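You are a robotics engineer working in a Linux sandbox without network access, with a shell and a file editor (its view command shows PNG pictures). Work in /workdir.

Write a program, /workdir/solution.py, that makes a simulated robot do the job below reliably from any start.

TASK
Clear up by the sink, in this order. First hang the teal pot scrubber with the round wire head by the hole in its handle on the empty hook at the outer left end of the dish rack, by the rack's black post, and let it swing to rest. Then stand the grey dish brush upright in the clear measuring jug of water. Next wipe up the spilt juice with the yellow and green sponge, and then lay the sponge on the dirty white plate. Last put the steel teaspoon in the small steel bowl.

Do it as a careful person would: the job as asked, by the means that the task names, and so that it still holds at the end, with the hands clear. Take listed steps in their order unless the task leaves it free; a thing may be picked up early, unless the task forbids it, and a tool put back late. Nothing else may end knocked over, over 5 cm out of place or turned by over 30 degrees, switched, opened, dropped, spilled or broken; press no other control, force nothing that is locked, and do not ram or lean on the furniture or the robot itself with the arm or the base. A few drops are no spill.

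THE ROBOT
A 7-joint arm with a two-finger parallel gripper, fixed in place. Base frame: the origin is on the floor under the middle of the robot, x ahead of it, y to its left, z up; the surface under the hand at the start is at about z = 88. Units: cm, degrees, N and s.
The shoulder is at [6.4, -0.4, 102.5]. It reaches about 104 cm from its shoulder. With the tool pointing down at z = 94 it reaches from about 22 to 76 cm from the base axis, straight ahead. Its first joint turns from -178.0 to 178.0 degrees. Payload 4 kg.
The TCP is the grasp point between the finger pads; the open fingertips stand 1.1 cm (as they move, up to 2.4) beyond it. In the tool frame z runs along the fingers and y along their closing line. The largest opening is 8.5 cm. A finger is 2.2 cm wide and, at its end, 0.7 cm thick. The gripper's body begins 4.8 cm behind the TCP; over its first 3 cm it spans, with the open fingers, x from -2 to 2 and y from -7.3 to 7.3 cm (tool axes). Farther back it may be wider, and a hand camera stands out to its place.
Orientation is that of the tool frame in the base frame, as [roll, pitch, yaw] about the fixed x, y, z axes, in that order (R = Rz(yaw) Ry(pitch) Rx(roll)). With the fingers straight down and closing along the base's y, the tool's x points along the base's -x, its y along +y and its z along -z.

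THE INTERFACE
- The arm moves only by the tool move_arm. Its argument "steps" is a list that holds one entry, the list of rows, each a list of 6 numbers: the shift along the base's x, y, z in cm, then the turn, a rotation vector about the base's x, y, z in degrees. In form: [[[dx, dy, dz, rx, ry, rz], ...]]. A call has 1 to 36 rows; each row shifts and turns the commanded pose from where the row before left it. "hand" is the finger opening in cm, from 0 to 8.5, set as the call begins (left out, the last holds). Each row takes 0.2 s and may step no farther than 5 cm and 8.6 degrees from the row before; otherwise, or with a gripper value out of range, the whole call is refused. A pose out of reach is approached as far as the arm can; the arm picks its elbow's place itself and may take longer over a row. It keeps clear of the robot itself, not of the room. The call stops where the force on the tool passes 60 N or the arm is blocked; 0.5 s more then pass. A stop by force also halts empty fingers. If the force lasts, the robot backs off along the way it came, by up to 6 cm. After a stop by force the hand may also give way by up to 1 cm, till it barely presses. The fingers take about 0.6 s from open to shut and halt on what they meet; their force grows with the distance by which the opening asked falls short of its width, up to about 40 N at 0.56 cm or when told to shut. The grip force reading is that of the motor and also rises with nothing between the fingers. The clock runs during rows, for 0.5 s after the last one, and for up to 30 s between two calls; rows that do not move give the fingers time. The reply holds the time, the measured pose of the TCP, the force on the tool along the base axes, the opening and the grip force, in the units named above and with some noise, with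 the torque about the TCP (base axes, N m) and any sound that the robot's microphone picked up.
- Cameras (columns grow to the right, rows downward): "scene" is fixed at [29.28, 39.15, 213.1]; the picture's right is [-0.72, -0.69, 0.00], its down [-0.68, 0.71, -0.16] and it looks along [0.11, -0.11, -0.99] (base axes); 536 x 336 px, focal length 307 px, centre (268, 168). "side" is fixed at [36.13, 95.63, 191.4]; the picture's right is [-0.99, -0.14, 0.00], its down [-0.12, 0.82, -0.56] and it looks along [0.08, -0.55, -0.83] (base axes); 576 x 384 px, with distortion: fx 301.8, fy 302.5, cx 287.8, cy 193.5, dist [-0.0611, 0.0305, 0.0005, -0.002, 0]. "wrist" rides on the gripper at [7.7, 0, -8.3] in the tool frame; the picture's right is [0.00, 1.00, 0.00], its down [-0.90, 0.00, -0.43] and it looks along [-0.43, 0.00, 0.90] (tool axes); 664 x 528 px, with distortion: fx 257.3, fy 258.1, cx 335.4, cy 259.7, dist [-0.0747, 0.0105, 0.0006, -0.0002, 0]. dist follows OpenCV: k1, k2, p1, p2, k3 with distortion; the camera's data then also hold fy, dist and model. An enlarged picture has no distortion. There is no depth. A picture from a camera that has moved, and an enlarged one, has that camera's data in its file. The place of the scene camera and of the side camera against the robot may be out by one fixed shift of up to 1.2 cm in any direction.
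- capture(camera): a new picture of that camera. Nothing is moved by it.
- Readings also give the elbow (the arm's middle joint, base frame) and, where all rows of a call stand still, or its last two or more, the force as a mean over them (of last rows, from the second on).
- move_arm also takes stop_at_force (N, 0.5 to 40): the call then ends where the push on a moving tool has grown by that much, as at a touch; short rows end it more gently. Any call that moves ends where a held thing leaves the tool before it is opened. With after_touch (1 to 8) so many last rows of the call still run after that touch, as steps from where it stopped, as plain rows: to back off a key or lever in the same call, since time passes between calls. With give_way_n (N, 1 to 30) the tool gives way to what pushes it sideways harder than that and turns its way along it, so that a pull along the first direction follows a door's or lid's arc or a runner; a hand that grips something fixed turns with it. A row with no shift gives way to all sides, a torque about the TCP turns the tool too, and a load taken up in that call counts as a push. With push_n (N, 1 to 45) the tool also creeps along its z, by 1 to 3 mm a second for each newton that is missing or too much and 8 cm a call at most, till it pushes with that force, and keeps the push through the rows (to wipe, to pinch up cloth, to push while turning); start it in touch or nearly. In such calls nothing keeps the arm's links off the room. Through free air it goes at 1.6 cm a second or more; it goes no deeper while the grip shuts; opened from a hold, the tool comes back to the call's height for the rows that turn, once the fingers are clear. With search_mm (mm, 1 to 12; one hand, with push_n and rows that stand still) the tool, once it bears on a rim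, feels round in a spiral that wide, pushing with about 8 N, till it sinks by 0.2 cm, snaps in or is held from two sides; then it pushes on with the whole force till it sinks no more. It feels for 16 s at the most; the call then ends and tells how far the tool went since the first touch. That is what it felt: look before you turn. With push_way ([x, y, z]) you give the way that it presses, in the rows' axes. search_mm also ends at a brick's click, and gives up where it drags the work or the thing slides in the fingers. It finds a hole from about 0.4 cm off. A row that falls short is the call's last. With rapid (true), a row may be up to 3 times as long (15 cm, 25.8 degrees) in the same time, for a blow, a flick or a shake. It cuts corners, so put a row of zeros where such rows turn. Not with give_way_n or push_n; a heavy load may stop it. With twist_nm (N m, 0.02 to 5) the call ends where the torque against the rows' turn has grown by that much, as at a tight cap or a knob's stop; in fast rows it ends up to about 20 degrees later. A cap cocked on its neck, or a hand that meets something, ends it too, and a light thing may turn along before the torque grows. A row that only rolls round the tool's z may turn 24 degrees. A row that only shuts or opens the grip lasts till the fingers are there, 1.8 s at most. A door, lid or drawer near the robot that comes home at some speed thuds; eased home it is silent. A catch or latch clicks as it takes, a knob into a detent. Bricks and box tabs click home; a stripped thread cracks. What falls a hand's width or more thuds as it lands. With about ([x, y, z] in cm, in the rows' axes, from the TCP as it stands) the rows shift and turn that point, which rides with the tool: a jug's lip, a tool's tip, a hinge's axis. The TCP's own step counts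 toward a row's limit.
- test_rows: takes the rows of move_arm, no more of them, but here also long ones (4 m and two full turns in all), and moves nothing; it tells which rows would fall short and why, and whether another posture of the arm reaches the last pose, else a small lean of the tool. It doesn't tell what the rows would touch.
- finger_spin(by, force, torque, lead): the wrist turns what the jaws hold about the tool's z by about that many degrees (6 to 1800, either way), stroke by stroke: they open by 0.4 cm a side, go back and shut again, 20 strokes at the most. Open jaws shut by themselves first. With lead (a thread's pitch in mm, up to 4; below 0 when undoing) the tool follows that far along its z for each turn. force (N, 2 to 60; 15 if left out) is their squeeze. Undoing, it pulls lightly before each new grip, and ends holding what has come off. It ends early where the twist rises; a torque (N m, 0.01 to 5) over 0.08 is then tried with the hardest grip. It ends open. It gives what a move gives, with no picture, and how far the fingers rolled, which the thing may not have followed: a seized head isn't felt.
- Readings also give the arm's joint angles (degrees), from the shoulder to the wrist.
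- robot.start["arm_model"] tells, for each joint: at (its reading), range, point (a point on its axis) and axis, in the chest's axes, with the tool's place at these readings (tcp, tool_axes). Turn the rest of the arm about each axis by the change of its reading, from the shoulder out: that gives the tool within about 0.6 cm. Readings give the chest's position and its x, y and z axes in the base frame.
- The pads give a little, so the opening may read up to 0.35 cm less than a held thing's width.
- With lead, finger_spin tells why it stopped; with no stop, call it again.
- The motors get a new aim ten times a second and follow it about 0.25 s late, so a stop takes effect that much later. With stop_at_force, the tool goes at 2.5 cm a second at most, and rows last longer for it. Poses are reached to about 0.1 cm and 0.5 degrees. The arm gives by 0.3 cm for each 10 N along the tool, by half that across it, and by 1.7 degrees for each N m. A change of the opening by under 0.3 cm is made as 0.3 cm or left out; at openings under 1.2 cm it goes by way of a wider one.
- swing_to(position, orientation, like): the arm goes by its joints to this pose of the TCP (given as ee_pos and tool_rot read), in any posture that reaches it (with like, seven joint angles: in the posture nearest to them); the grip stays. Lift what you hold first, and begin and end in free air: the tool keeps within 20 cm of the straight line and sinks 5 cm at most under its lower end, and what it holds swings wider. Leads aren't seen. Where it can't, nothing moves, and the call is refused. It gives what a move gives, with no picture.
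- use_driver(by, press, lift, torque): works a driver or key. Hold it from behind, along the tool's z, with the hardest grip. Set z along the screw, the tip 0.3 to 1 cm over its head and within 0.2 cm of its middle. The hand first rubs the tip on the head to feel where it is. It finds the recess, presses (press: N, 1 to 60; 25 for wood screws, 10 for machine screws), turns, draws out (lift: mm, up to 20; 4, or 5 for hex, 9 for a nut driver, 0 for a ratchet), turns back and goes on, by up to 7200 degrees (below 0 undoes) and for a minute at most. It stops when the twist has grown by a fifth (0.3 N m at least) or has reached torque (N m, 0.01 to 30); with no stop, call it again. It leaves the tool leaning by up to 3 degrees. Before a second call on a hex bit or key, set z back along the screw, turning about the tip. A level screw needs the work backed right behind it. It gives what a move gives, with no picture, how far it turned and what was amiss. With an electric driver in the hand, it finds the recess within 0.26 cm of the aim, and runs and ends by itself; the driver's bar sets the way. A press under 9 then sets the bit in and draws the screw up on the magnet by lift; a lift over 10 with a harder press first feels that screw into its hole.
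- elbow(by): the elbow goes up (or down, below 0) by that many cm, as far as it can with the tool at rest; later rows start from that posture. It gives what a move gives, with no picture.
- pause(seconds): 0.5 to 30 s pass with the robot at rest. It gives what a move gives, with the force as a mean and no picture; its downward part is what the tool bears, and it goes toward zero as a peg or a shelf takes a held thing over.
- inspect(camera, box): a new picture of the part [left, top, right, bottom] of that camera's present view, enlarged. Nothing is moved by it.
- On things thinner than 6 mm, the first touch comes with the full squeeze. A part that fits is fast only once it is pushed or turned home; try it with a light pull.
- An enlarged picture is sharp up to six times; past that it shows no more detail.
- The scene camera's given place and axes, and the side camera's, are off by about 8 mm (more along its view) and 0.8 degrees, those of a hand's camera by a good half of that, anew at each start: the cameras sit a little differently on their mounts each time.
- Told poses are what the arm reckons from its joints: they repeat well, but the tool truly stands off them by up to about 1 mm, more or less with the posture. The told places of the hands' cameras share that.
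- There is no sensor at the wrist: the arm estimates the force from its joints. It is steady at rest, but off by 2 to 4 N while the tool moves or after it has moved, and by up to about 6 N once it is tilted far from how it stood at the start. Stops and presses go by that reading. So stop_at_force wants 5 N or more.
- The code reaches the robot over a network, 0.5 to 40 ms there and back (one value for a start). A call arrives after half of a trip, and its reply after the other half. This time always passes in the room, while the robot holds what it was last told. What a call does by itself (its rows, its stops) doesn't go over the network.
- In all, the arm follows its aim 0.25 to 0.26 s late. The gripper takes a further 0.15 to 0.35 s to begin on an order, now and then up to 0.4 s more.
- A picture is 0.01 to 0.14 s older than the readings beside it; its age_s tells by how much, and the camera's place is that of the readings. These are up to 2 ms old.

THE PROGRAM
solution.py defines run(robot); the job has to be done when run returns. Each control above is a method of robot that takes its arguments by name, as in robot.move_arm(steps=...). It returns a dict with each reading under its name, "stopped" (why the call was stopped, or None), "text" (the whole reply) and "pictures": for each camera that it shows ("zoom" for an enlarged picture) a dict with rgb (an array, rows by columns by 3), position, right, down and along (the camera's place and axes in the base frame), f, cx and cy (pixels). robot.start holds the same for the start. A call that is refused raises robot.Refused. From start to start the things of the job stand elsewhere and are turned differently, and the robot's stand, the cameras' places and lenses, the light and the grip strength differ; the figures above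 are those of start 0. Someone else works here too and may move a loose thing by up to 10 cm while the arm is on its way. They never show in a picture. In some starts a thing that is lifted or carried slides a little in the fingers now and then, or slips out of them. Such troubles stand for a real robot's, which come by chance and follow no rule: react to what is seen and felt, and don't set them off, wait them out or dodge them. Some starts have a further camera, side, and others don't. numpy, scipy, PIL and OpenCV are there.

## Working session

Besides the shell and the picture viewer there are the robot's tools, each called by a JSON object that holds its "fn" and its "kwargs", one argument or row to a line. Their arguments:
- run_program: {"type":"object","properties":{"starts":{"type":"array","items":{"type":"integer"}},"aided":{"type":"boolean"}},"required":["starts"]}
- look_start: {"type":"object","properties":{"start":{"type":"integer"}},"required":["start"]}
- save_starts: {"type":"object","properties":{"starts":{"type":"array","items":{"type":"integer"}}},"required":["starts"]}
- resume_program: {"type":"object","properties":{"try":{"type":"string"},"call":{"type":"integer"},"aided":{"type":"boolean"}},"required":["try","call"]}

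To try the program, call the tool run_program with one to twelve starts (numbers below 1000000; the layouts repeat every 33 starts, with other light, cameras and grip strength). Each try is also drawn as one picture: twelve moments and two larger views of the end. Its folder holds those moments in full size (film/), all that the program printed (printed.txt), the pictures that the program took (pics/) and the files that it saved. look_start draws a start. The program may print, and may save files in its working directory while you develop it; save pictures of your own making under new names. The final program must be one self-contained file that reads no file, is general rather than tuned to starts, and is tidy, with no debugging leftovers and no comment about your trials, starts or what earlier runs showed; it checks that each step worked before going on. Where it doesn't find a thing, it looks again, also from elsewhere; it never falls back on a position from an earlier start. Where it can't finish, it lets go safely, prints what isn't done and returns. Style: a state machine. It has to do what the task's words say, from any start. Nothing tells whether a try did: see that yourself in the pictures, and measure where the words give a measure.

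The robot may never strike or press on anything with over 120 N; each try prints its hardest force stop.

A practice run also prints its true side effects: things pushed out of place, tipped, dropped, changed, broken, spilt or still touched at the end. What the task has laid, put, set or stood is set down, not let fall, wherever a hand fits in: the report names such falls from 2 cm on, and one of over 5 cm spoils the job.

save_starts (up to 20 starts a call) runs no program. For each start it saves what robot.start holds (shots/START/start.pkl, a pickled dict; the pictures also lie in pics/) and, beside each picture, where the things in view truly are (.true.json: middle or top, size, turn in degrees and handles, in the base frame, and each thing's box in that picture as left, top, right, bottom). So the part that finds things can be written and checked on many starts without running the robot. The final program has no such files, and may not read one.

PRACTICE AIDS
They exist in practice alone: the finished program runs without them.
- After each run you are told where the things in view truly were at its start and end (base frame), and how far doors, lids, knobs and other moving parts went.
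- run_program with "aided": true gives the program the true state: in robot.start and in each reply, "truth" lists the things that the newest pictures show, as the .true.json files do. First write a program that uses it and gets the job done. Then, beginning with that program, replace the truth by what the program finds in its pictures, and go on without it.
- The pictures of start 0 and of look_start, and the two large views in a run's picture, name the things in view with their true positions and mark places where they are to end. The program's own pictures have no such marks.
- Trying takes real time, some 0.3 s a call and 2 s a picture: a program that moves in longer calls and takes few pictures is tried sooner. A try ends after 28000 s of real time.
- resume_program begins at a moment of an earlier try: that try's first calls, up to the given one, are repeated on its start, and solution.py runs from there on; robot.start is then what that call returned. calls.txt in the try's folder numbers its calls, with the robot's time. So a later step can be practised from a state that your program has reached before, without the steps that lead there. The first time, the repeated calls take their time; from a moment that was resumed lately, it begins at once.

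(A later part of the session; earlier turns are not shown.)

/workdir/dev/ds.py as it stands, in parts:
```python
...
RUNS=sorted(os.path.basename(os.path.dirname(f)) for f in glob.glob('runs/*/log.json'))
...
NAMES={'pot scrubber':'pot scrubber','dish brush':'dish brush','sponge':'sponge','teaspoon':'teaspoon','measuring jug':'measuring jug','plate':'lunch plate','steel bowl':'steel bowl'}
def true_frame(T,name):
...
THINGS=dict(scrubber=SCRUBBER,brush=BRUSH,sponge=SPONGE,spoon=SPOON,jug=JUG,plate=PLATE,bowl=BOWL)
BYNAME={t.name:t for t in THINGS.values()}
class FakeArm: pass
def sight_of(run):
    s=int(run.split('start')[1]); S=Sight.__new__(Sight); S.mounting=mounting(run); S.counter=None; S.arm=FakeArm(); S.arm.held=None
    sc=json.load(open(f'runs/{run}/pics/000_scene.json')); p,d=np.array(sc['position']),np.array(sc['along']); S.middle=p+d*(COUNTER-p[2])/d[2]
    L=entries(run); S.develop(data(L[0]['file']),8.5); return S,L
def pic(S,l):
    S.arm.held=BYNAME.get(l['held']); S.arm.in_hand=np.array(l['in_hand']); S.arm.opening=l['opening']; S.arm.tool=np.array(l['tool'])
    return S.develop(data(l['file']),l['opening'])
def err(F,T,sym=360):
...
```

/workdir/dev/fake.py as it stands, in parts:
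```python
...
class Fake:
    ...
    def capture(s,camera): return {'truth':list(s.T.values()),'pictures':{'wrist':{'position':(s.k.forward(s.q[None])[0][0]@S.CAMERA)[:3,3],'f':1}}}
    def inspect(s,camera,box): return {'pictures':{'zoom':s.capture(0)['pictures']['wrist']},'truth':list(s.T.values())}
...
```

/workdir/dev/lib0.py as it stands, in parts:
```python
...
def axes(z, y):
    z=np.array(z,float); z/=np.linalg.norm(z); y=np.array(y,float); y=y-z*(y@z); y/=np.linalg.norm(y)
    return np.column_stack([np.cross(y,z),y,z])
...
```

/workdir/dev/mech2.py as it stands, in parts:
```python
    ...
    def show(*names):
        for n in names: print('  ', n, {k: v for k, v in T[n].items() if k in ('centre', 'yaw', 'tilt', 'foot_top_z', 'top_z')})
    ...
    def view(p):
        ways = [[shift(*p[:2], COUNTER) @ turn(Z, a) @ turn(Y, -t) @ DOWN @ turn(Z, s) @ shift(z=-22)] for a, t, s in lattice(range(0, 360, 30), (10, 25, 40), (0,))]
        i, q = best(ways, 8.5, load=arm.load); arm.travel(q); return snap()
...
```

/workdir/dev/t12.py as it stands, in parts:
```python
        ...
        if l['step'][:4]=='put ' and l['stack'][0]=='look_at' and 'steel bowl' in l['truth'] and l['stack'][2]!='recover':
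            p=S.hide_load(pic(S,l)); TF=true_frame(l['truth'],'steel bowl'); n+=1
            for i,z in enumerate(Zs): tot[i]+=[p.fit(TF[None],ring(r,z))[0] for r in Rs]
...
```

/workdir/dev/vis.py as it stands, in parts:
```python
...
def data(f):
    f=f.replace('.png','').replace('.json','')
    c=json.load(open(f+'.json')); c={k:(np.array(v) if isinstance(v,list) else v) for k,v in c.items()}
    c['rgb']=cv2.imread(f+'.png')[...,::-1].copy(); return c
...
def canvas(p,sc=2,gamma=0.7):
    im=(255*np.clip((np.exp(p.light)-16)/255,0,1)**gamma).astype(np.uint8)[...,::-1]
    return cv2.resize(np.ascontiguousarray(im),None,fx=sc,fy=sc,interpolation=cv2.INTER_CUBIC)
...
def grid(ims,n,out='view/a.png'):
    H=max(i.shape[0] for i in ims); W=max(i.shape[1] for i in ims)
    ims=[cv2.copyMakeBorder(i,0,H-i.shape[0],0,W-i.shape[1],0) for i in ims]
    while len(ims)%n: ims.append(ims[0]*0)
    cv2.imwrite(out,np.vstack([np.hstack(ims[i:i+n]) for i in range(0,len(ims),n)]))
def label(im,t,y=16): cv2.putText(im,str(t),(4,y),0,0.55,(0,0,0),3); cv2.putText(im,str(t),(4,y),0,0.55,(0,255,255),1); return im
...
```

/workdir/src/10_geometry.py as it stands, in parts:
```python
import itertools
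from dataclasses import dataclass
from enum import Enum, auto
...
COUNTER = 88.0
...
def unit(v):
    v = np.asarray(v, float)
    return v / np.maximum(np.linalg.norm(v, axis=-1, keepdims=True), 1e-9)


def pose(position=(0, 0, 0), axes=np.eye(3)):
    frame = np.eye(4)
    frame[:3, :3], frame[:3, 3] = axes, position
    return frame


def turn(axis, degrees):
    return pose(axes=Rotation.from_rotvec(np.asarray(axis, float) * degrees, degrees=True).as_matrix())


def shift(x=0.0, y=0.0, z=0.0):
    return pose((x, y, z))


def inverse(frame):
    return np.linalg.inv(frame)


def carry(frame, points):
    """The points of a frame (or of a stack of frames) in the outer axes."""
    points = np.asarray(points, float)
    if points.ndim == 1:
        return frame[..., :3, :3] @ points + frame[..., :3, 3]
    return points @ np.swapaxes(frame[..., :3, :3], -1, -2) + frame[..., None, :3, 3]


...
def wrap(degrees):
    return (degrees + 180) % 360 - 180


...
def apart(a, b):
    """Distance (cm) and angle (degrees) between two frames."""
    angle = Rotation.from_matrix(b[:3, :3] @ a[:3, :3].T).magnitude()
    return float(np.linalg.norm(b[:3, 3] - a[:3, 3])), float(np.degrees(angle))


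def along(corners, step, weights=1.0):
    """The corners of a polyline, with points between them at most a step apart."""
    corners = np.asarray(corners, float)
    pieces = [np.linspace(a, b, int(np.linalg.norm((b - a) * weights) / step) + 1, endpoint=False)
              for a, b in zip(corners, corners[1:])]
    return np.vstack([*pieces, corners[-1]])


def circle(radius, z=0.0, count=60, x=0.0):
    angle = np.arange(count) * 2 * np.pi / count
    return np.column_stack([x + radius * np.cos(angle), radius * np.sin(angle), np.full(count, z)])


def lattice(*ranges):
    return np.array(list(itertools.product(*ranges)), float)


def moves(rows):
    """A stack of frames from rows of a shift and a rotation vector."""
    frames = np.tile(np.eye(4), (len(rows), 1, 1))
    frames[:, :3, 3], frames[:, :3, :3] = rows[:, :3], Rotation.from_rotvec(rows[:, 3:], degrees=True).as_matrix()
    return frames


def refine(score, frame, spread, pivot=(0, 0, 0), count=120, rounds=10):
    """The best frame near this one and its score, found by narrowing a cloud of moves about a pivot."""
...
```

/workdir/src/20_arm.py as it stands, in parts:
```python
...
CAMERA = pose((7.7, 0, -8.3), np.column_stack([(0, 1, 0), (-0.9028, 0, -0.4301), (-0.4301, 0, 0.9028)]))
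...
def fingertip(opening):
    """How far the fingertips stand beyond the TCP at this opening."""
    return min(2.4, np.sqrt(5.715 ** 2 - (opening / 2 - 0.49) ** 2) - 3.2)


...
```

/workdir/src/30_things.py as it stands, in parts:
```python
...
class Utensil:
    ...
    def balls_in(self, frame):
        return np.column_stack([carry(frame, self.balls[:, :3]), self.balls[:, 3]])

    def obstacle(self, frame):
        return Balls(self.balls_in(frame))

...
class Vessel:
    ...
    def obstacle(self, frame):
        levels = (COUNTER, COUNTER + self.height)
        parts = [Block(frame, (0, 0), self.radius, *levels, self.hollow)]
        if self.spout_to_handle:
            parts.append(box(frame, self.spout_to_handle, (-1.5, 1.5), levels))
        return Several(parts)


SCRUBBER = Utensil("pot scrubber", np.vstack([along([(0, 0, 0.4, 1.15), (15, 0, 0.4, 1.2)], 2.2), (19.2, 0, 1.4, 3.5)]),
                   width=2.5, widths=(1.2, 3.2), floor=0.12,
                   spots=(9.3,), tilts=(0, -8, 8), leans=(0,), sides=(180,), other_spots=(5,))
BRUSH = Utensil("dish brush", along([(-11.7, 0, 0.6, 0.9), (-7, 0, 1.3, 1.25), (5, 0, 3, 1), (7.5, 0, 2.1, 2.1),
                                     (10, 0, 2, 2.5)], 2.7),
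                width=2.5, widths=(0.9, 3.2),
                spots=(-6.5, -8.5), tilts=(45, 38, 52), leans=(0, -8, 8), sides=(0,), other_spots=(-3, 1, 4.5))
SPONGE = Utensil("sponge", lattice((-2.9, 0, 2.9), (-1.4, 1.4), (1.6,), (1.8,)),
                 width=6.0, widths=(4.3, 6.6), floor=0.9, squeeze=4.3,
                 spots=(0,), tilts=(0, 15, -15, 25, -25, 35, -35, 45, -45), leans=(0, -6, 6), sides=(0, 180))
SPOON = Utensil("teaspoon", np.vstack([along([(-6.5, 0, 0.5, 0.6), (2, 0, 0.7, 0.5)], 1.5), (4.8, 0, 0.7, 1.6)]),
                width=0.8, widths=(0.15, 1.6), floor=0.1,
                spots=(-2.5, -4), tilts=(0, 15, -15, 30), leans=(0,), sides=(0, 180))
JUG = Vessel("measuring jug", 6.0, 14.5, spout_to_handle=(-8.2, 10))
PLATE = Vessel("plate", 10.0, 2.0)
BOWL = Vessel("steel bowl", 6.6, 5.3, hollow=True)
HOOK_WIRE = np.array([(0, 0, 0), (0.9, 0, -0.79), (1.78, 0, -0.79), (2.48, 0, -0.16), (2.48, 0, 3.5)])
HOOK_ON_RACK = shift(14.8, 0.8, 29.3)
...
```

View /workdir/view/a.png

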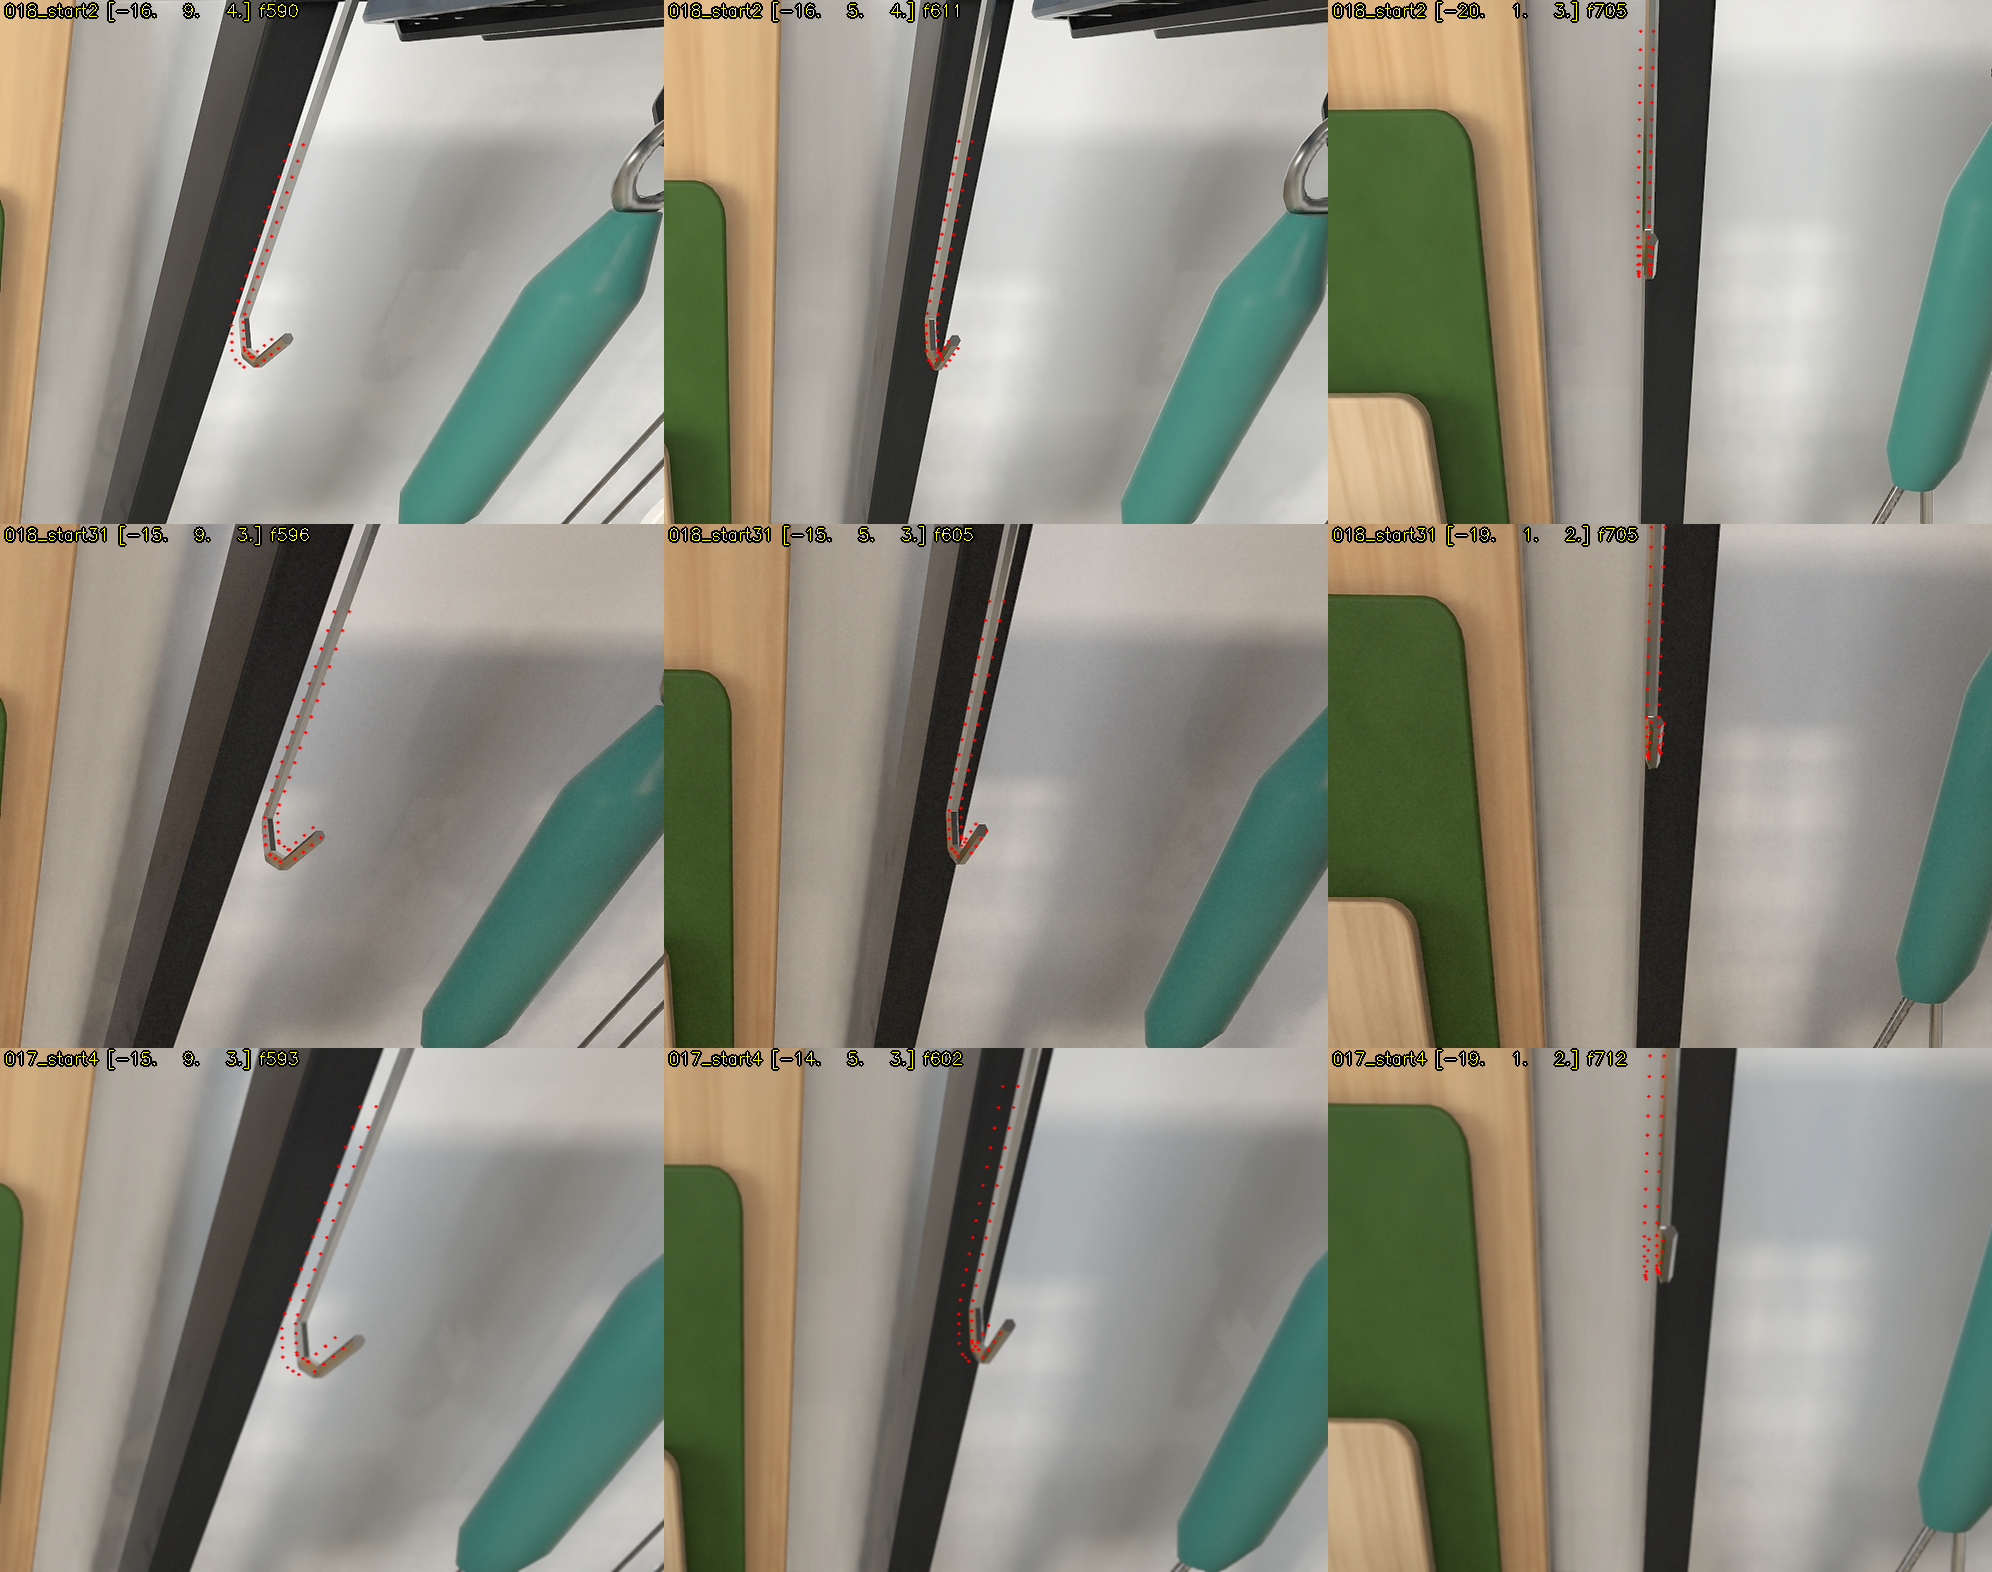

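```bash
cd /workdir && cat > src/35_pictures.py <<'E'


# ---------------------------------------------------------------- pictures

TONE = np.array([(1 / 3, 1, -0.5), (1 / 3, 0, 1), (1 / 3, -1, -0.5)], np.float32)


class Colour(Enum):
    """The mean and the tolerance of brightness, warmth and greenness, as logarithms against the counter."""
    BARE = (-0.15, 0, 0), (0.7, 0.1, 0.06)
    TEAL = (-0.25, -0.55, 0.18), (0.9, 0.3, 0.14)
    GREY = (-0.35, -0.14, -0.02), (0.7, 0.085, 0.06)
    GREEN = (-0.87, -0.23, 0.36), (0.9, 0.25, 0.2)
    WHITE = (0.15, -0.09, -0.01), (0.45, 0.08, 0.06)
    WATER = (-0.25, -0.08, 0.01), (0.6, 0.08, 0.06)
    STEEL = (-1.05, 0.02, 0), (0.75, 0.2, 0.08)
    BLACK = (-1.6, -0.05, 0), (0.7, 0.3, 0.15)
    JUICE = (-0.2, 0.4, 0.03), (0.7, 0.24, 0.08)
    DISTINCT = "whatever is lighter or darker than its surroundings"


def edge_field(image):
    """The direction of the edge at each pixel, as the cosine and sine of its double; 0 where there is no edge."""
    image = cv2.GaussianBlur(image, (0, 0), 0.8)
    du, dv = cv2.Sobel(image, -1, 1, 0), cv2.Sobel(image, -1, 0, 1)
    uu, vv, uv = (du * du).sum(axis=2), (dv * dv).sum(axis=2), (du * dv).sum(axis=2)
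    strength = uu + vv
    grain = 6 * np.percentile(strength, 35) + 0.1
    sharp = np.dstack([vv - uu, -2 * uv]) / (cv2.dilate(strength, np.ones((3, 3))) + grain)[..., None]
    return (0.6 * sharp + 1.1 * cv2.GaussianBlur(sharp, (0, 0), 2.0)).astype(np.float32)


def doubled(directions):
    u, v = directions[..., 0], directions[..., 1]
    return np.stack([u * u - v * v, 2 * u * v], axis=-1) / (u * u + v * v + 1e-12)[..., None]


def line(corners, step=0.5):
    """An outline along a polyline: rows of a point, a direction and, for a rod, its radius (a fourth column)."""
    rows = along(corners, step)
    middles, directions = (rows[1:] + rows[:-1]) / 2, unit(np.diff(rows[:, :3], axis=0))
    if rows.shape[1] == 3:
        return np.column_stack([middles, directions, np.zeros(len(middles))])
    return np.vstack([np.column_stack([middles[:, :3], directions, side * middles[:, 3]]) for side in (1, -1)])


def ring(radius, z, x=0.0, count=48):
    points = circle(radius, z, count, x)
    return line([*points, points[0]], np.inf)


def mirrored(rows):
    """Points or an outline, together with their image across the plane y = 0."""
    return np.vstack([rows, rows * (1, -1, 1, 1, -1, 1, 1)[:rows.shape[1]]])


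@dataclass(frozen=True, eq=False)
class Look:
    """How a thing shows in a picture: outlines that all have to be there, and points of known colours."""
    outlines: list
    colours: list = ()
    odds: float = 1.0

    @property
    def middle(self):
        return np.vstack(self.outlines)[:, :3].mean(axis=0)

    @property
    def alone(self):
        """The look without the counter round it."""
        return replace(self, colours=[pair for pair in self.colours if pair[0] is not Colour.BARE])

    def moved(self, frame):
        outlines = [np.hstack([carry(frame, rows[:, :3]), rows[:, 3:6] @ frame[:3, :3].T, rows[:, 6:]])
                    for rows in self.outlines]
        return Look(outlines, [(colour, carry(frame, points)) for colour, points in self.colours], self.odds)

    def score(self, fits, shares):
        """One score, up to about 1, from how well each outline fits and each colour is met."""
        edges = np.prod([np.clip(fit, 0, 1.2) + 0.05 for fit in fits], axis=0) ** (1 / len(fits))
        return self.odds * edges * np.prod([0.2 + 0.8 * share for share in shares], axis=0)


class Picture:
    """A picture of the hand's camera, with the camera's true frame and a mask of what the hand hides."""

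    def __init__(self, data, mounting, scale=1.0):
        told = pose(data["position"], np.column_stack([data["right"], data["down"], data["along"]]))
        self.tool = told @ inverse(CAMERA)
        self.frame = self.tool @ mounting
        self.place = self.frame[:3, 3]
        self.focal = scale * np.array([data["f"], data.get("fy", data["f"])])
        self.centre = scale * (np.array([data["cx"], data["cy"]]) + 0.5) - 0.5
        self.distortion = data.get("dist", np.zeros(5))
        rgb = cv2.resize(np.asarray(data["rgb"], np.float32), None, fx=scale, fy=scale, interpolation=cv2.INTER_AREA)
        self.light = np.log(rgb + 16)
        self.clear = np.ones(rgb.shape[:2], np.float32)
        self.tone, self.layers = None, {}

    @cached_property
    def edges(self):
        return edge_field(self.light)

    def layer(self, colour):
        """How like this colour each pixel is, from 0 to 1."""
        if colour is Colour.DISTINCT and colour not in self.layers:
            level = np.clip(180 + 60 * self.tone[..., 0], 0, 255)
            reach = int(np.clip(3 * self.focal[0] / (self.place[2] - COUNTER), 5, 100))
            contrast = (level - cv2.medianBlur(level.astype(np.uint8), 2 * reach + 1)) ** 2
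            self.layers[colour] = contrast / (contrast + 80)
        if colour not in self.layers:
            mean, tolerance = np.array(colour.value, np.float32)
            self.layers[colour] = 1 / (1 + np.sum(((self.tone - mean) / tolerance) ** 2, axis=2) ** 2)
        return self.layers[colour]

    def project(self, points):
        local = (points - self.place) @ self.frame[:3, :3]
        x, y = np.clip(np.moveaxis(local[..., :2] / np.maximum(local[..., 2:], 1e-3), -1, 0), -2.5, 2.5)
        k1, k2, p1, p2, k3 = self.distortion
        r = x * x + y * y
        grown = 1 + r * (k1 + r * (k2 + r * k3)) + 2 * (p1 * y + p2 * x)
        return (np.stack([x * grown + p2 * r, y * grown + p1 * r], axis=-1) * self.focal + self.centre).astype("f")

    @staticmethod
    def sample(layer, pixels):
        return cv2.remap(layer, pixels, None, cv2.INTER_LINEAR)

    def hide(self, points):
        """Masks what lies behind the hull of these points."""
        cv2.fillConvexPoly(self.clear, cv2.convexHull(self.project(points).astype(np.int32)), 0.0)

    def mean(self, values, pixels):
        """For each row, the mean of the values that are in view; low where few are."""
        clear = self.sample(self.clear, pixels)
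        return np.sum(0.92 * clear * values + 0.02, axis=1) / np.sum(0.92 * clear + 0.08, axis=1)

    def fit(self, frames, outline):
        """For each frame, how well edges run along an outline."""
        points, directions = carry(frames, outline[:, :3]), outline[:, 3:6] @ np.swapaxes(frames[:, :3, :3], 1, 2)
        if outline[:, 6].any():
            points = points + outline[:, 6:] * unit(np.cross(directions, points - self.place))
        pixels = self.project(points)
        wanted = doubled(self.project(points + 0.05 * directions) - pixels)
        return self.mean(np.sum(self.sample(self.edges, pixels) * wanted, axis=-1), pixels)

    def share(self, frames, colour, points):
        """For each frame, how well its points have this colour."""
        pixels = self.project(carry(frames, points))
        return self.mean(self.sample(self.layer(colour), pixels), pixels)

    def in_view(self, frames, look):
        """For each frame, the part of a look that is in view."""
        return self.sample(self.clear, self.project(carry(frames, np.vstack(look.outlines)[::3, :3]))).mean(axis=1)

    def rate(self, frames, look):
        """How well a thing at each of these frames fits the picture."""
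        score = look.score([self.fit(frames, outline) for outline in look.outlines],
                           [self.share(frames, colour, points) for colour, points in look.colours])
        return score * np.minimum(self.in_view(frames, look) / 0.7, 1)


def rating(look, pictures, power=3):
    """A function that rates frames by all the pictures; with a high power, the best of them counts most."""
    return lambda frames: np.linalg.norm([picture.rate(frames, look) for picture in pictures], power, axis=0)


def best(fits):
    """Of pairs of a frame and its score, the one that scores most."""
    return max(fits, key=lambda fit: fit[1])


class Plan:
    """A square of the counter as the pictures show it, in cells along the base's axes."""

    def __init__(self, pictures, middle, half, cell=0.5):
        self.pictures, self.cell = pictures, cell
        x, y = np.meshgrid(*(np.arange(-half, half, cell) + centre for centre in middle[:2]))
        self.points = np.dstack([x, y, np.full_like(x, COUNTER)])

    def merged(self, height, read, unseen):
        """The mean over the pictures of what read takes from each, on a level at this height."""
        total, weight = 0.01 * unseen, 0.01
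        for picture in self.pictures:
            pixels = picture.project(self.points + height * Z)
            clear = cv2.erode(picture.sample(picture.clear, pixels), np.ones((3, 3)))
            total, weight = total + clear * read(picture, pixels), weight + clear
        return (total / weight).astype(np.float32)

    def layer(self, colour, height=0.0, unseen=0.4):
        return self.merged(height, lambda picture, pixels: picture.sample(picture.layer(colour), pixels), unseen)

    def edges(self, height):
        return self.merged(height, lambda picture, pixels: np.moveaxis(
            edge_field(picture.sample(picture.light, pixels)), 2, 0), 0.0)

    def gather(self, layer, points, weights=itertools.repeat(1)):
        """For each cell, the weighted mean of a layer over these points about it."""
        cells = np.rint(points[:, :2] / self.cell).astype(int)
        margin = np.abs(cells).max()
        windows = sliding_window_view(np.pad(layer, margin, mode="edge"), layer.shape)
        return sum(float(weight) * windows[y, x] for (x, y), weight in zip(cells + margin, weights)) / len(cells)

    def trace(self, edges, outline):
        """For each cell, how well the edges run along an outline about it."""
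        points = outline[:, :3] + outline[:, 6:] * np.cross(Z, outline[:, 3:6])
        return sum(self.gather(part, points, wanted) for part, wanted in zip(edges, doubled(outline[:, 3:5]).T))

    def likely(self, look, yaws, count):
        """The frames on the counter at which a look fits best, roughly and well apart."""
        edges = [self.edges(np.median(outline[:, 2])) for outline in look.outlines]
        layers = [self.layer(colour, points[:, 2].mean()) for colour, points in look.colours]
        scores, frames = [], []
        for turned in (look.moved(turn(Z, yaw)) for yaw in yaws):
            scores.append(look.score([0.1 + self.trace(*pair) for pair in zip(edges, turned.outlines)],
                                     [self.gather(layer, pair[1]) for layer, pair in zip(layers, turned.colours)]))
        scores = np.array(scores)
        for _ in range(count):
            index, row, column = np.unravel_index(np.argmax(scores), scores.shape)
            frames.append(pose(self.points[row, column]) @ turn(Z, yaws[index]))
            alike = np.abs(wrap(np.array(yaws) - yaws[index])) < 25
            scores[alike, max(row - 6, 0):row + 7, max(column - 6, 0):column + 7] = -1
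        return frames

    def read(self, layer, points):
        """The values of a layer, with or without levels upward from the counter, at the cells of these points."""
        cells = (points - self.points[0, 0])[..., ::-1][..., -layer.ndim:] / self.cell
        return ndimage.map_coordinates(layer, np.moveaxis(cells, -1, 0), order=1, mode="nearest")
E
cat > src/38_looks.py <<'E'


# ---------------------------------------------------------------- how the things look

def beside(corners):
    """Points of bare counter on either side of a thing."""
    points = np.insert(along(corners, 1.5), 2, 0, axis=1)
    return (Colour.BARE, points), (Colour.BARE, points * (1, -1, 1))


def lying(look, tail, head, rolls, surround):
    """The looks of a thing on the counter, rolled by these angles about the line from its tail to its head."""
    looks = [look.moved(pose(tail) @ turn(unit(np.subtract(head, tail)), roll) @ inverse(pose(tail))) for roll in rolls]
    return [Look(look.outlines, [*look.colours, *beside(surround)], 0.85 if roll else 1)
            for look, roll in zip(looks, rolls)]


def spoon_bowl(size, z):
    return circle(size, z, 24) * (2.35, 1.42, 1) + (4.75, 0, 0)


PADS = Look([mirrored(np.vstack([
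    line([(1.06, 4.88, 0.84), (1.06, 4.33, 0.84)], 0.15), line([(0.66, 4.28, 1.09), (-0.78, 4.28, 1.09)], 0.25),
    line([(-1.08, 4.28, 0.8), (-1.08, 4.28, -2.63)], 0.3),
    line([(1.06, 4.98, 0.7), (1.06, 4.98, -2.63), (1.06, 4.45, -2.63), (1.06, 4.45, 0.7)], 0.25)]))])
FOOT = Look([line([(0, 0, 1.7, 1.05), (20, 0, 1.7, 1.05)], 0.8)],
            [(Colour.BLACK, along([(0, 0, 2), (21, 0, 2)], 1.5)), *beside([(-4, 0), (-3, 3), (18, 3)])])
RACK = Look([*FOOT.outlines, line([(21.9, 0, 5, 0.9), (21.9, 0, 15, 0.9)], 0.8)],
            [*FOOT.colours, (Colour.BLACK, along([(21.9, 0, 4), (21.9, 0, 15)], 1))])
HOOK = Look([line(np.insert(HOOK_WIRE[part], 3, 0.14, axis=1), step)
             for part, step in (([0, 1], 0.15), ([1, 2, 3], 0.2), ([3, 4], 0.5))])
SCRUBBER_LOOK = Look(
    [mirrored(line([(-0.6, 1.1, 0.4), (10, 1.37, 0.4), (13.5, 0.78, 0.4), (16, 0.78, 0.4)], 0.8)),
     np.vstack([line([(-1.15, -0.7, 0.4), (-1.15, 0.7, 0.4)], 0.3), ring(0.65, 0.6, 0, 12), ring(3.3, 1.2, 19.3, 8)])],
    [(Colour.TEAL, mirrored(along([(1.2, 0.6, 0.6), (10, 0.8, 0.6), (14.5, 0.3, 0.6)], 1.5)))])
BRUSH_LOOK = Look(
    [line([(-11.3, 0, 0.7, 1.05), (-7, 0, 1.3, 1.2), (-4, 0, 1.75, 1.15), (2, 0, 2.6, 0.85), (6.5, 0, 3.1, 0.85)], 0.9),
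     np.vstack([ring(1.05, 0.7, -11.45, 12)[3:9], ring(0.4, 0.9, -11.4, 6), ring(2, 3, 10, 18)[np.r_[-6:6]]])],
    [(Colour.GREY, mirrored(along([(-10, 0.5, 1), (-4, 0.5, 1.8), (7, 0.25, 3)], 1.5)))])
SPOON_LOOK = Look(
    [mirrored(line([(-6.85, 0, 0.1), (-6.6, 0.35, 0.1), (-6, 0.4, 0.15), (-4, 0.35, 0.27), (-2, 0.3, 0.62),
                    (0, 0.25, 1), (1.7, 0.18, 1.3)], 0.6)),
     line(spoon_bowl(1, 1.05)[np.r_[-7:8]], np.inf), line(spoon_bowl(1, 1.05)[6:19], np.inf)],
    [(Colour.DISTINCT, along([(-6.3, 0, 0.1), (-4, 0, 0.27), (-2, 0, 0.62), (1.7, 0, 1.3)], 0.7)),
     (Colour.DISTINCT, spoon_bowl(0.65, 0.8)[::2])])
LOOKS = {
    SCRUBBER: lying(SCRUBBER_LOOK, (0, 0, 0.4), (19.3, 0, 1.55), (0, 180), [(-2.5, 0), (-2, 2.5), (14, 2.5)]),
    BRUSH: lying(BRUSH_LOOK, (-11.7, 0, 0.8), (10, 0, 2.2), (0, 90, 180, 270),
                 [(-14, 0), (-12.5, 1.9), (-9, 2.2), (-6, 2.8), (6, 3.2)]),
    SPOON: lying(SPOON_LOOK, (-7, 0, 0.65), (7, 0, 0.65), (0, 180), [(-8, 0), (-7, 1.3), (1, 1.5), (5, 2.6), (8.5, 0)]),
    SPONGE: [Look([mirrored(line([(-4.2, 3.15, 3.1), (4.2, 3.15, 3.1)], 0.7)),
                   np.vstack([line([(x, -2.7, 3.1), (x, 2.7, 3.1)], 0.7) for x in (-4.65, 4.65)])],
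                  [(Colour.GREEN, lattice((-3.9, -1.3, 1.3, 3.9), (-2.4, 0, 2.4), (3.2,)))])],
    JUG: [Look([ring(5.85, 14.5)[np.r_[-20:20]], mirrored(line([(-5.9, 2, 14.5), (-7.1, 0, 14.5)], 0.4)),
                mirrored(line([(6.6, 1, 14), (9.2, 1, 13.5)], 0.5))], [(Colour.WATER, circle(3.5, 5, 12))])],
    PLATE: [Look([ring(10, 2)], [(Colour.WHITE, circle(8, 1.5, 16))])],
    BOWL: [Look([ring(7.45, 5.3, count=32), ring(6.7, 5.3, count=32)], [(Colour.STEEL, circle(5, 5.3, 16))])]}
YAWS = {SPONGE: range(0, 180, 10), JUG: range(0, 360, 10), PLATE: [0], BOWL: [0]}
E
cat > src/40_sight.py <<'E'


# ---------------------------------------------------------------- seeing

def hand_hulls(opening):
    """Sets of points in the tool frame whose hulls cover the hand as its camera sees it."""
    half, tip = opening / 2, fingertip(opening)
    pad = lattice((-1.25, 1.25), (half - 0.15, half + 1.1), (tip + 0.15, tip - 4))
    link = np.vstack([lattice((-1.6, 1.6), (half, half + 2), (tip - 3.3, tip - 4.8)),
                      lattice((-2, 2), (half + 3,), (tip - 5.3,)), lattice((-2.1, 2.1), (1, 6), (-8,))])
    palm = np.vstack([lattice((-2, 2), (-4, 4), (-5.2,)), lattice((3.8,), (-3.5, 3.5), (-8,))])
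    return [palm] + [part * (1, side, 1) for part in (pad, link) for side in (1, -1)]


def load_hulls(balls):
    """Sets of points whose hulls cover a row of balls."""
    corners = balls[:, None, :3] + (0.75 * balls[:, None, 3:] + 0.2) * lattice(*[(-1, 1)] * 3)
    return np.concatenate([corners[:-1], corners[1:]], axis=1)


class Clutter:
    """Whatever else stands on the counter beside the rack: it may fill any column that no picture looks through."""
    TALLEST = 21

    def __init__(self, pictures, middle, rack, things):
        self.plan = plan = Plan(pictures, middle, 70, 1.0)
        levels = plan.points + np.arange(self.TALLEST + 12)[:, None, None, None] * Z
        empty = np.zeros(levels.shape[:3], bool)
        for picture in pictures:
            counter = self.open_counter(picture)
            empty |= np.array([picture.sample(counter, picture.project(level)) > 0.5 for level in levels])
        self.open = (ndimage.binary_erosion(empty[0]) & (plan.layer(Colour.JUICE) < 0.3)).astype(float)
        x, y, _ = np.moveaxis(carry(inverse(rack), plan.points), -1, 0)
        standing = ~empty[0] & (x > -36) & (y > 2.5)
        for thing in things:
            standing &= thing.gap(plan.points + Z) > 1.5
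        empty[0], empty[self.TALLEST:] = ~ndimage.binary_opening(standing, np.ones((3, 3))), True
        self.distance = ndimage.distance_transform_edt(np.logical_or.accumulate(empty)) - 0.3

    @staticmethod
    def open_counter(picture):
        """The pixels of the wide, smooth stretches that have the counter's colour."""
        smooth = (cv2.blur(picture.layer(Colour.BARE), (3, 3)) > 0.25) & (np.linalg.norm(picture.edges, axis=2) < 0.55)
        labels = ndimage.label(ndimage.binary_erosion(smooth & (picture.clear > 0.5), iterations=2))[0]
        wide = np.bincount(labels.ravel()) > 2500
        return ndimage.binary_dilation(wide[labels] & (labels > 0), iterations=4).astype(np.float32)

    def gap(self, points):
        return self.plan.read(self.distance, points) + np.maximum(points[..., 2] - COUNTER - len(self.distance), 0)

    def bare(self, points):
        """Which rows of points lie wholly on dry, open counter."""
        return np.all(self.plan.read(self.open, points) > 0.9, axis=1)


class Sight:
    """Takes pictures with the hand's camera and finds the things in them."""

    def __init__(self, robot, arm):
        self.robot, self.arm = robot, arm
        scene, self.lens = robot.start["pictures"]["scene"], Picture(robot.start["pictures"]["wrist"], CAMERA)
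        place, direction = np.array(scene["position"]), np.array(scene["along"])
        self.middle = place + direction * (COUNTER - place[2]) / direction[2]
        self.mounting, self.counter = self.calibrate(self.lens), None

    @staticmethod
    def calibrate(picture):
        """The camera's true frame on the tool, from where the wide-open finger pads show."""
        offsets = np.pad(lattice(*[np.linspace(-1.2, 1.2, 25)] * 3) * (1, 1, 1.5), ((0, 0), (0, 3)))
        frames, score = picture.frame @ moves(offsets) @ inverse(CAMERA), rating(PADS, [picture])
        return inverse(refine(score, frames[np.argmax(score(frames))], (0.06, 0.06, 0.06, 0, 0, 0))[0]) @ picture.frame

    def develop(self, data, scale=1.0, past_load=True):
        """A picture with the hand masked, and its colours told against that of the counter."""
        picture, hulls = Picture(data, self.mounting, scale), hand_hulls(self.arm.opening)
        if past_load and self.arm.held:
            hulls += list(load_hulls(self.arm.load))
        for hull in hulls:
            picture.hide(carry(picture.tool, hull))
        if self.counter is None:
            pixels = picture.project(Plan([], self.middle, 18).points)
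            light, clear = picture.sample(picture.light, pixels), picture.sample(picture.clear, pixels)
            self.counter = np.median(light[clear > 0.9], axis=0)
        picture.tone = (picture.light - self.counter) @ TONE
        return picture

    def picture(self, past_load=True):
        return self.develop(self.robot.capture(camera="wrist")["pictures"]["wrist"], past_load=past_load)

    def enlarged(self, point, half):
        """An enlarged picture that shows so many cm to either side of a point."""
        local, size = carry(inverse(self.arm.tool @ self.mounting), point), np.array(self.lens.clear.shape[::-1])
        reach = size * np.clip(self.lens.focal[1] * half / max(local[2], 1) / size[1], 1 / 12, 1 / 2)
        centre = np.clip(self.lens.project(carry(self.lens.frame, local)), reach, size - reach)
        corners = np.r_[centre - reach, centre + reach].astype(int).tolist()
        return self.develop(self.robot.inspect(camera="wrist", box=corners)["pictures"]["zoom"], 0.5)

    # ------------------------------------------------------------ things on the counter

    @staticmethod
    def fitted(thing, pictures, frame, spread=0.5):
        """The frame on the counter near this one at which a thing best fits the pictures, and its score."""
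        fits = []
        for look in LOOKS[thing]:
            found = refine(rating(look.alone, pictures), frame, (spread, spread, 0, 0, 0, 5 * spread), look.middle)[0]
            fits.append((found, rating(look, pictures)(found[None])[0]))
        return best(fits)

    def candidates(self, thing, pictures, near=None):
        """The three frames on the counter at which a thing most likely is."""
        look, fits = LOOKS[thing][0], []
        plan = Plan(pictures, self.middle, 60) if near is None else Plan(pictures, near[:2, 3], 24)
        for frame in plan.likely(look, YAWS.get(thing, range(0, 360, 6)), 6):
            frame, score = refine(rating(look, pictures), frame, (0.6, 0.6, 0, 0, 0, 4), look.middle, 80, 5)
            fits.append((frame, score if near is None else score / (1 + (apart(frame, near)[0] / 25) ** 2)))
        return [frame for frame, _ in sorted(fits, key=lambda fit: -fit[1])[:3]]

    def locate(self, thing, pictures, near=None):
        """The frame of a thing on the counter; None if the pictures do not show it."""
        frame, score = self.fitted(thing, pictures, self.candidates(thing, pictures, near)[0])
        self.score = score
        return frame if score > 0.3 else None

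    def rack(self, pictures):
        """The frame of the dish rack, from its black foot and post; None if they are not seen."""
        frame, score = best(refine(rating(RACK, pictures, 1), frame, (2, 0.6, 0, 0, 0, 3), (10, 0, 0), 200)
                            for frame in Plan(pictures, self.middle, 60).likely(FOOT, range(0, 360, 6), 8))
        self.score = score
        return frame if score > 0.3 else None

    @staticmethod
    def hook(pictures, guess):
        """The frame of the empty hook's tip; None if it is not seen near the guess."""
        frame = refine(rating(HOOK, pictures, 1), guess, (1.3, 0.8, 0.5, 0, 0, 0), count=4000, rounds=6)[0]
        frame, score = refine(rating(HOOK, pictures, 1), frame, (0.1, 0.05, 0.05, 0, 0, 0))
        Sight.score = score
        return frame if score > 0.3 * len(pictures) else None
E
sed -i 's/^from dataclasses import dataclass$/from dataclasses import dataclass, replace/' src/10_geometry.py
python - <<'E'
s=open('/workdir/dev/ds.py').read()
s=s.replace("class FakeArm: pass","class FakeArm:\n    opening=8.5\n    load=property(lambda s: s.held.balls_in(s.in_hand) if s.held else ())")
s=s.replace("S.develop(data(L[0]['file']),8.5)","S.develop(data(L[0]['file']))").replace("def pic(S,l):","def pic(S,l,past=True):").replace("S.develop(data(l['file']),l['opening'])","S.develop(data(l['file']),.5 if l['kind']=='zoom' else 1.,past)")
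open('/workdir/dev/ds.py','w').write(s)
for f in ('t10','t11','t12'):
    s=open(f'/workdir/dev/{f}.py').read().replace("S.hide_load(pic(S,l))","pic(S,l)"); open(f'/workdir/dev/{f}.py','w').write(s)
E
cd dev; cat > t14.py <<'E'
from ds import *
ims=[]
for run in RUNS:
    S,L=sight_of(run); H=true_frame(L[5]['known'],'rack')@HOOK_ON_RACK
    P=[pic(S,l) for l in L if l['stack'][0]=='find_hook'][:3]; out=run
    for d in ((0,0,0),(-2,1,0),(1.5,-1,.3)):
        t0=time.time(); F=S.hook(P,H@shift(*d)); out+=f" {Sight.score:.2f} {None if F is None else (inverse(H)@F)[:3,3]}"
    print(out,[round(p.rate(F[None],HOOK)[0],2) for p in P] if F is not None else '', round(time.time()-t0,1), 'none:',S.hook(P,H@shift(0,-5,-3)) is None,round(Sight.score,2),flush=True)
E
cat > t15.py <<'E'
from ds import *
ims=[]
for run in RUNS[:12]:
    S,L=sight_of(run); P=[pic(S,l) for l in L[:3]]; T=L[5]['known']; rk=true_frame(T,'rack')
    th=[t.obstacle(true_frame(L[2]['known'] if NAMES[t.name] in L[2]['known'] else T,t.name)) for t in THINGS.values() if NAMES[t.name] in T]
    t0=time.time(); C=Clutter(P,S.middle,rk,th); print(run,round(time.time()-t0,1))
    x,y=np.meshgrid(np.arange(30,-52,-.2),np.arange(85,-15,-.2),indexing='ij'); pts=carry(rk,np.dstack([x,y,0*x]))
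    im=sum(p.sample(canvas(p,1,1)*p.clear[...,None],p.project(pts)) for p in P)/(sum(p.sample(p.clear,p.project(pts)) for p in P)[...,None]+1e-3); im=im.astype(np.uint8)
    for z,col in ((1,(0,255,0)),(8,(0,255,255)),(19,(0,0,255))):
        cs=cv2.findContours((C.gap(pts+z*Z)<.25).astype(np.uint8),cv2.RETR_LIST,cv2.CHAIN_APPROX_NONE)[0]; cv2.drawContours(im,cs,-1,col,1)
    cs=cv2.findContours((C.plan.read(C.open,pts)>.9).astype(np.uint8),cv2.RETR_LIST,cv2.CHAIN_APPROX_NONE)[0]; cv2.drawContours(im,cs,-1,(255,0,0),1)
    ims.append(label(im,run))
grid(ims,4)
E
(python t14.py > /tmp/a.txt 2>&1 & python t15.py; wait); cat /tmp/a.txt
```

```text
017_start0 0.4
017_start4 0.5
017_start6 0.4
018_start11 0.4
018_start15 0.4
018_start18 0.4
018_start19 0.4
018_start2 0.4
018_start20 0.4
018_start24 0.3
018_start26 0.4
018_start29 0.4
017_start0 2.20 [-0.17  0.03 -0.03] 2.20 [-0.17  0.03 -0.03] 2.20 [-0.17  0.03 -0.03] [np.float64(0.75), np.float64(0.69), np.float64(0.76)] 1.0 none: False 1.08
017_start4 2.12 [-0.08 -0.26 -0.01] 2.12 [-0.08 -0.26 -0.01] 2.12 [-0.08 -0.26 -0.01] [np.float64(0.77), np.float64(0.63), np.float64(0.72)] 0.9 none: False 1.93
017_start6 2.21 [-0.01 -0.08 -0.  ] 2.21 [-0.01 -0.08 -0.  ] 2.21 [-0.01 -0.08 -0.  ] [np.float64(0.77), np.float64(0.69), np.float64(0.75)] 0.9 none: False 1.19
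018_start11 1.89 [-0.35 -0.    0.15] 1.89 [-0.35 -0.    0.15] 1.89 [-0.35 -0.    0.15] [np.float64(0.78), np.float64(0.35), np.float64(0.76)] 1.0 none: False 1.94
018_start15 2.16 [-0.1   0.05  0.01] 2.16 [-0.1   0.05  0.01] 2.16 [-0.1   0.05  0.01] [np.float64(0.79), np.float64(0.69), np.float64(0.68)] 1.1 none: False 1.58
018_start18 2.08 [ 0.04 -0.14 -0.04] 2.07 [ 0.05 -0.14 -0.04] 2.07 [ 0.04 -0.14 -0.04] [np.float64(0.75), np.float64(0.67), np.float64(0.66)] 1.1 none: True 0.81
018_start19 2.28 [0.01 0.09 0.  ] 2.28 [0.01 0.1  0.  ] 2.28 [0.01 0.09 0.  ] [np.float64(0.75), np.float64(0.69), np.float64(0.84)] 1.0 none: False 1.01
018_start2 2.08 [-0.69  0.21  0.24] 2.08 [-0.7   0.21  0.24] 2.08 [-0.69  0.21  0.24] [np.float64(0.65), np.float64(0.72), np.float64(0.7)] 1.1 none: False 1.84
018_start20 2.35 [-0.04 -0.14 -0.08] 2.35 [-0.03 -0.14 -0.07] 2.35 [-0.03 -0.14 -0.07] [np.float64(0.77), np.float64(0.71), np.float64(0.87)] 1.1 none: False 1.15
018_start24 2.20 [ 0.   -0.06  0.09] 2.20 [ 0.   -0.06  0.09] 2.20 [ 0.   -0.06  0.09] [np.float64(0.68), np.float64(0.69), np.float64(0.83)] 1.1 none: False 0.99
018_start26 2.28 [-0.   -0.09 -0.11] 2.28 [-0.   -0.09 -0.11] 2.28 [-0.   -0.09 -0.11] [np.float64(0.75), np.float64(0.74), np.float64(0.79)] 1.0 none: False 1.76
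018_start29 2.17 [-0.16 -0.13  0.08] 2.17 [-0.17 -0.12  0.08] 2.17 [-0.18 -0.12  0.08] [np.float64(0.77), np.float64(0.65), np.float64(0.75)] 1.0 none: False 1.21
018_start31 2.29 [-0.06  0.04 -0.13] 2.28 [-0.06  0.04 -0.13] 2.28 [-0.06  0.04 -0.13] [np.float64(0.78), np.float64(0.72), np.float64(0.79)] 1.1 none: True 0.84
018_start7 2.31 [-0.02 -0.04  0.01] 2.31 [-0.02 -0.04  0.01] 2.31 [-0.03 -0.04  0.01] [np.float64(0.75), np.float64(0.71), np.float64(0.84)] 1.1 none: False 1.67
018_start9 2.07 [ 0.02 -0.12  0.05] 2.07 [ 0.02 -0.13  0.05] 2.07 [ 0.02 -0.12  0.05] [np.float64(0.76), np.float64(0.52), np.float64(0.79)] 1.0 none: False 1.22
```

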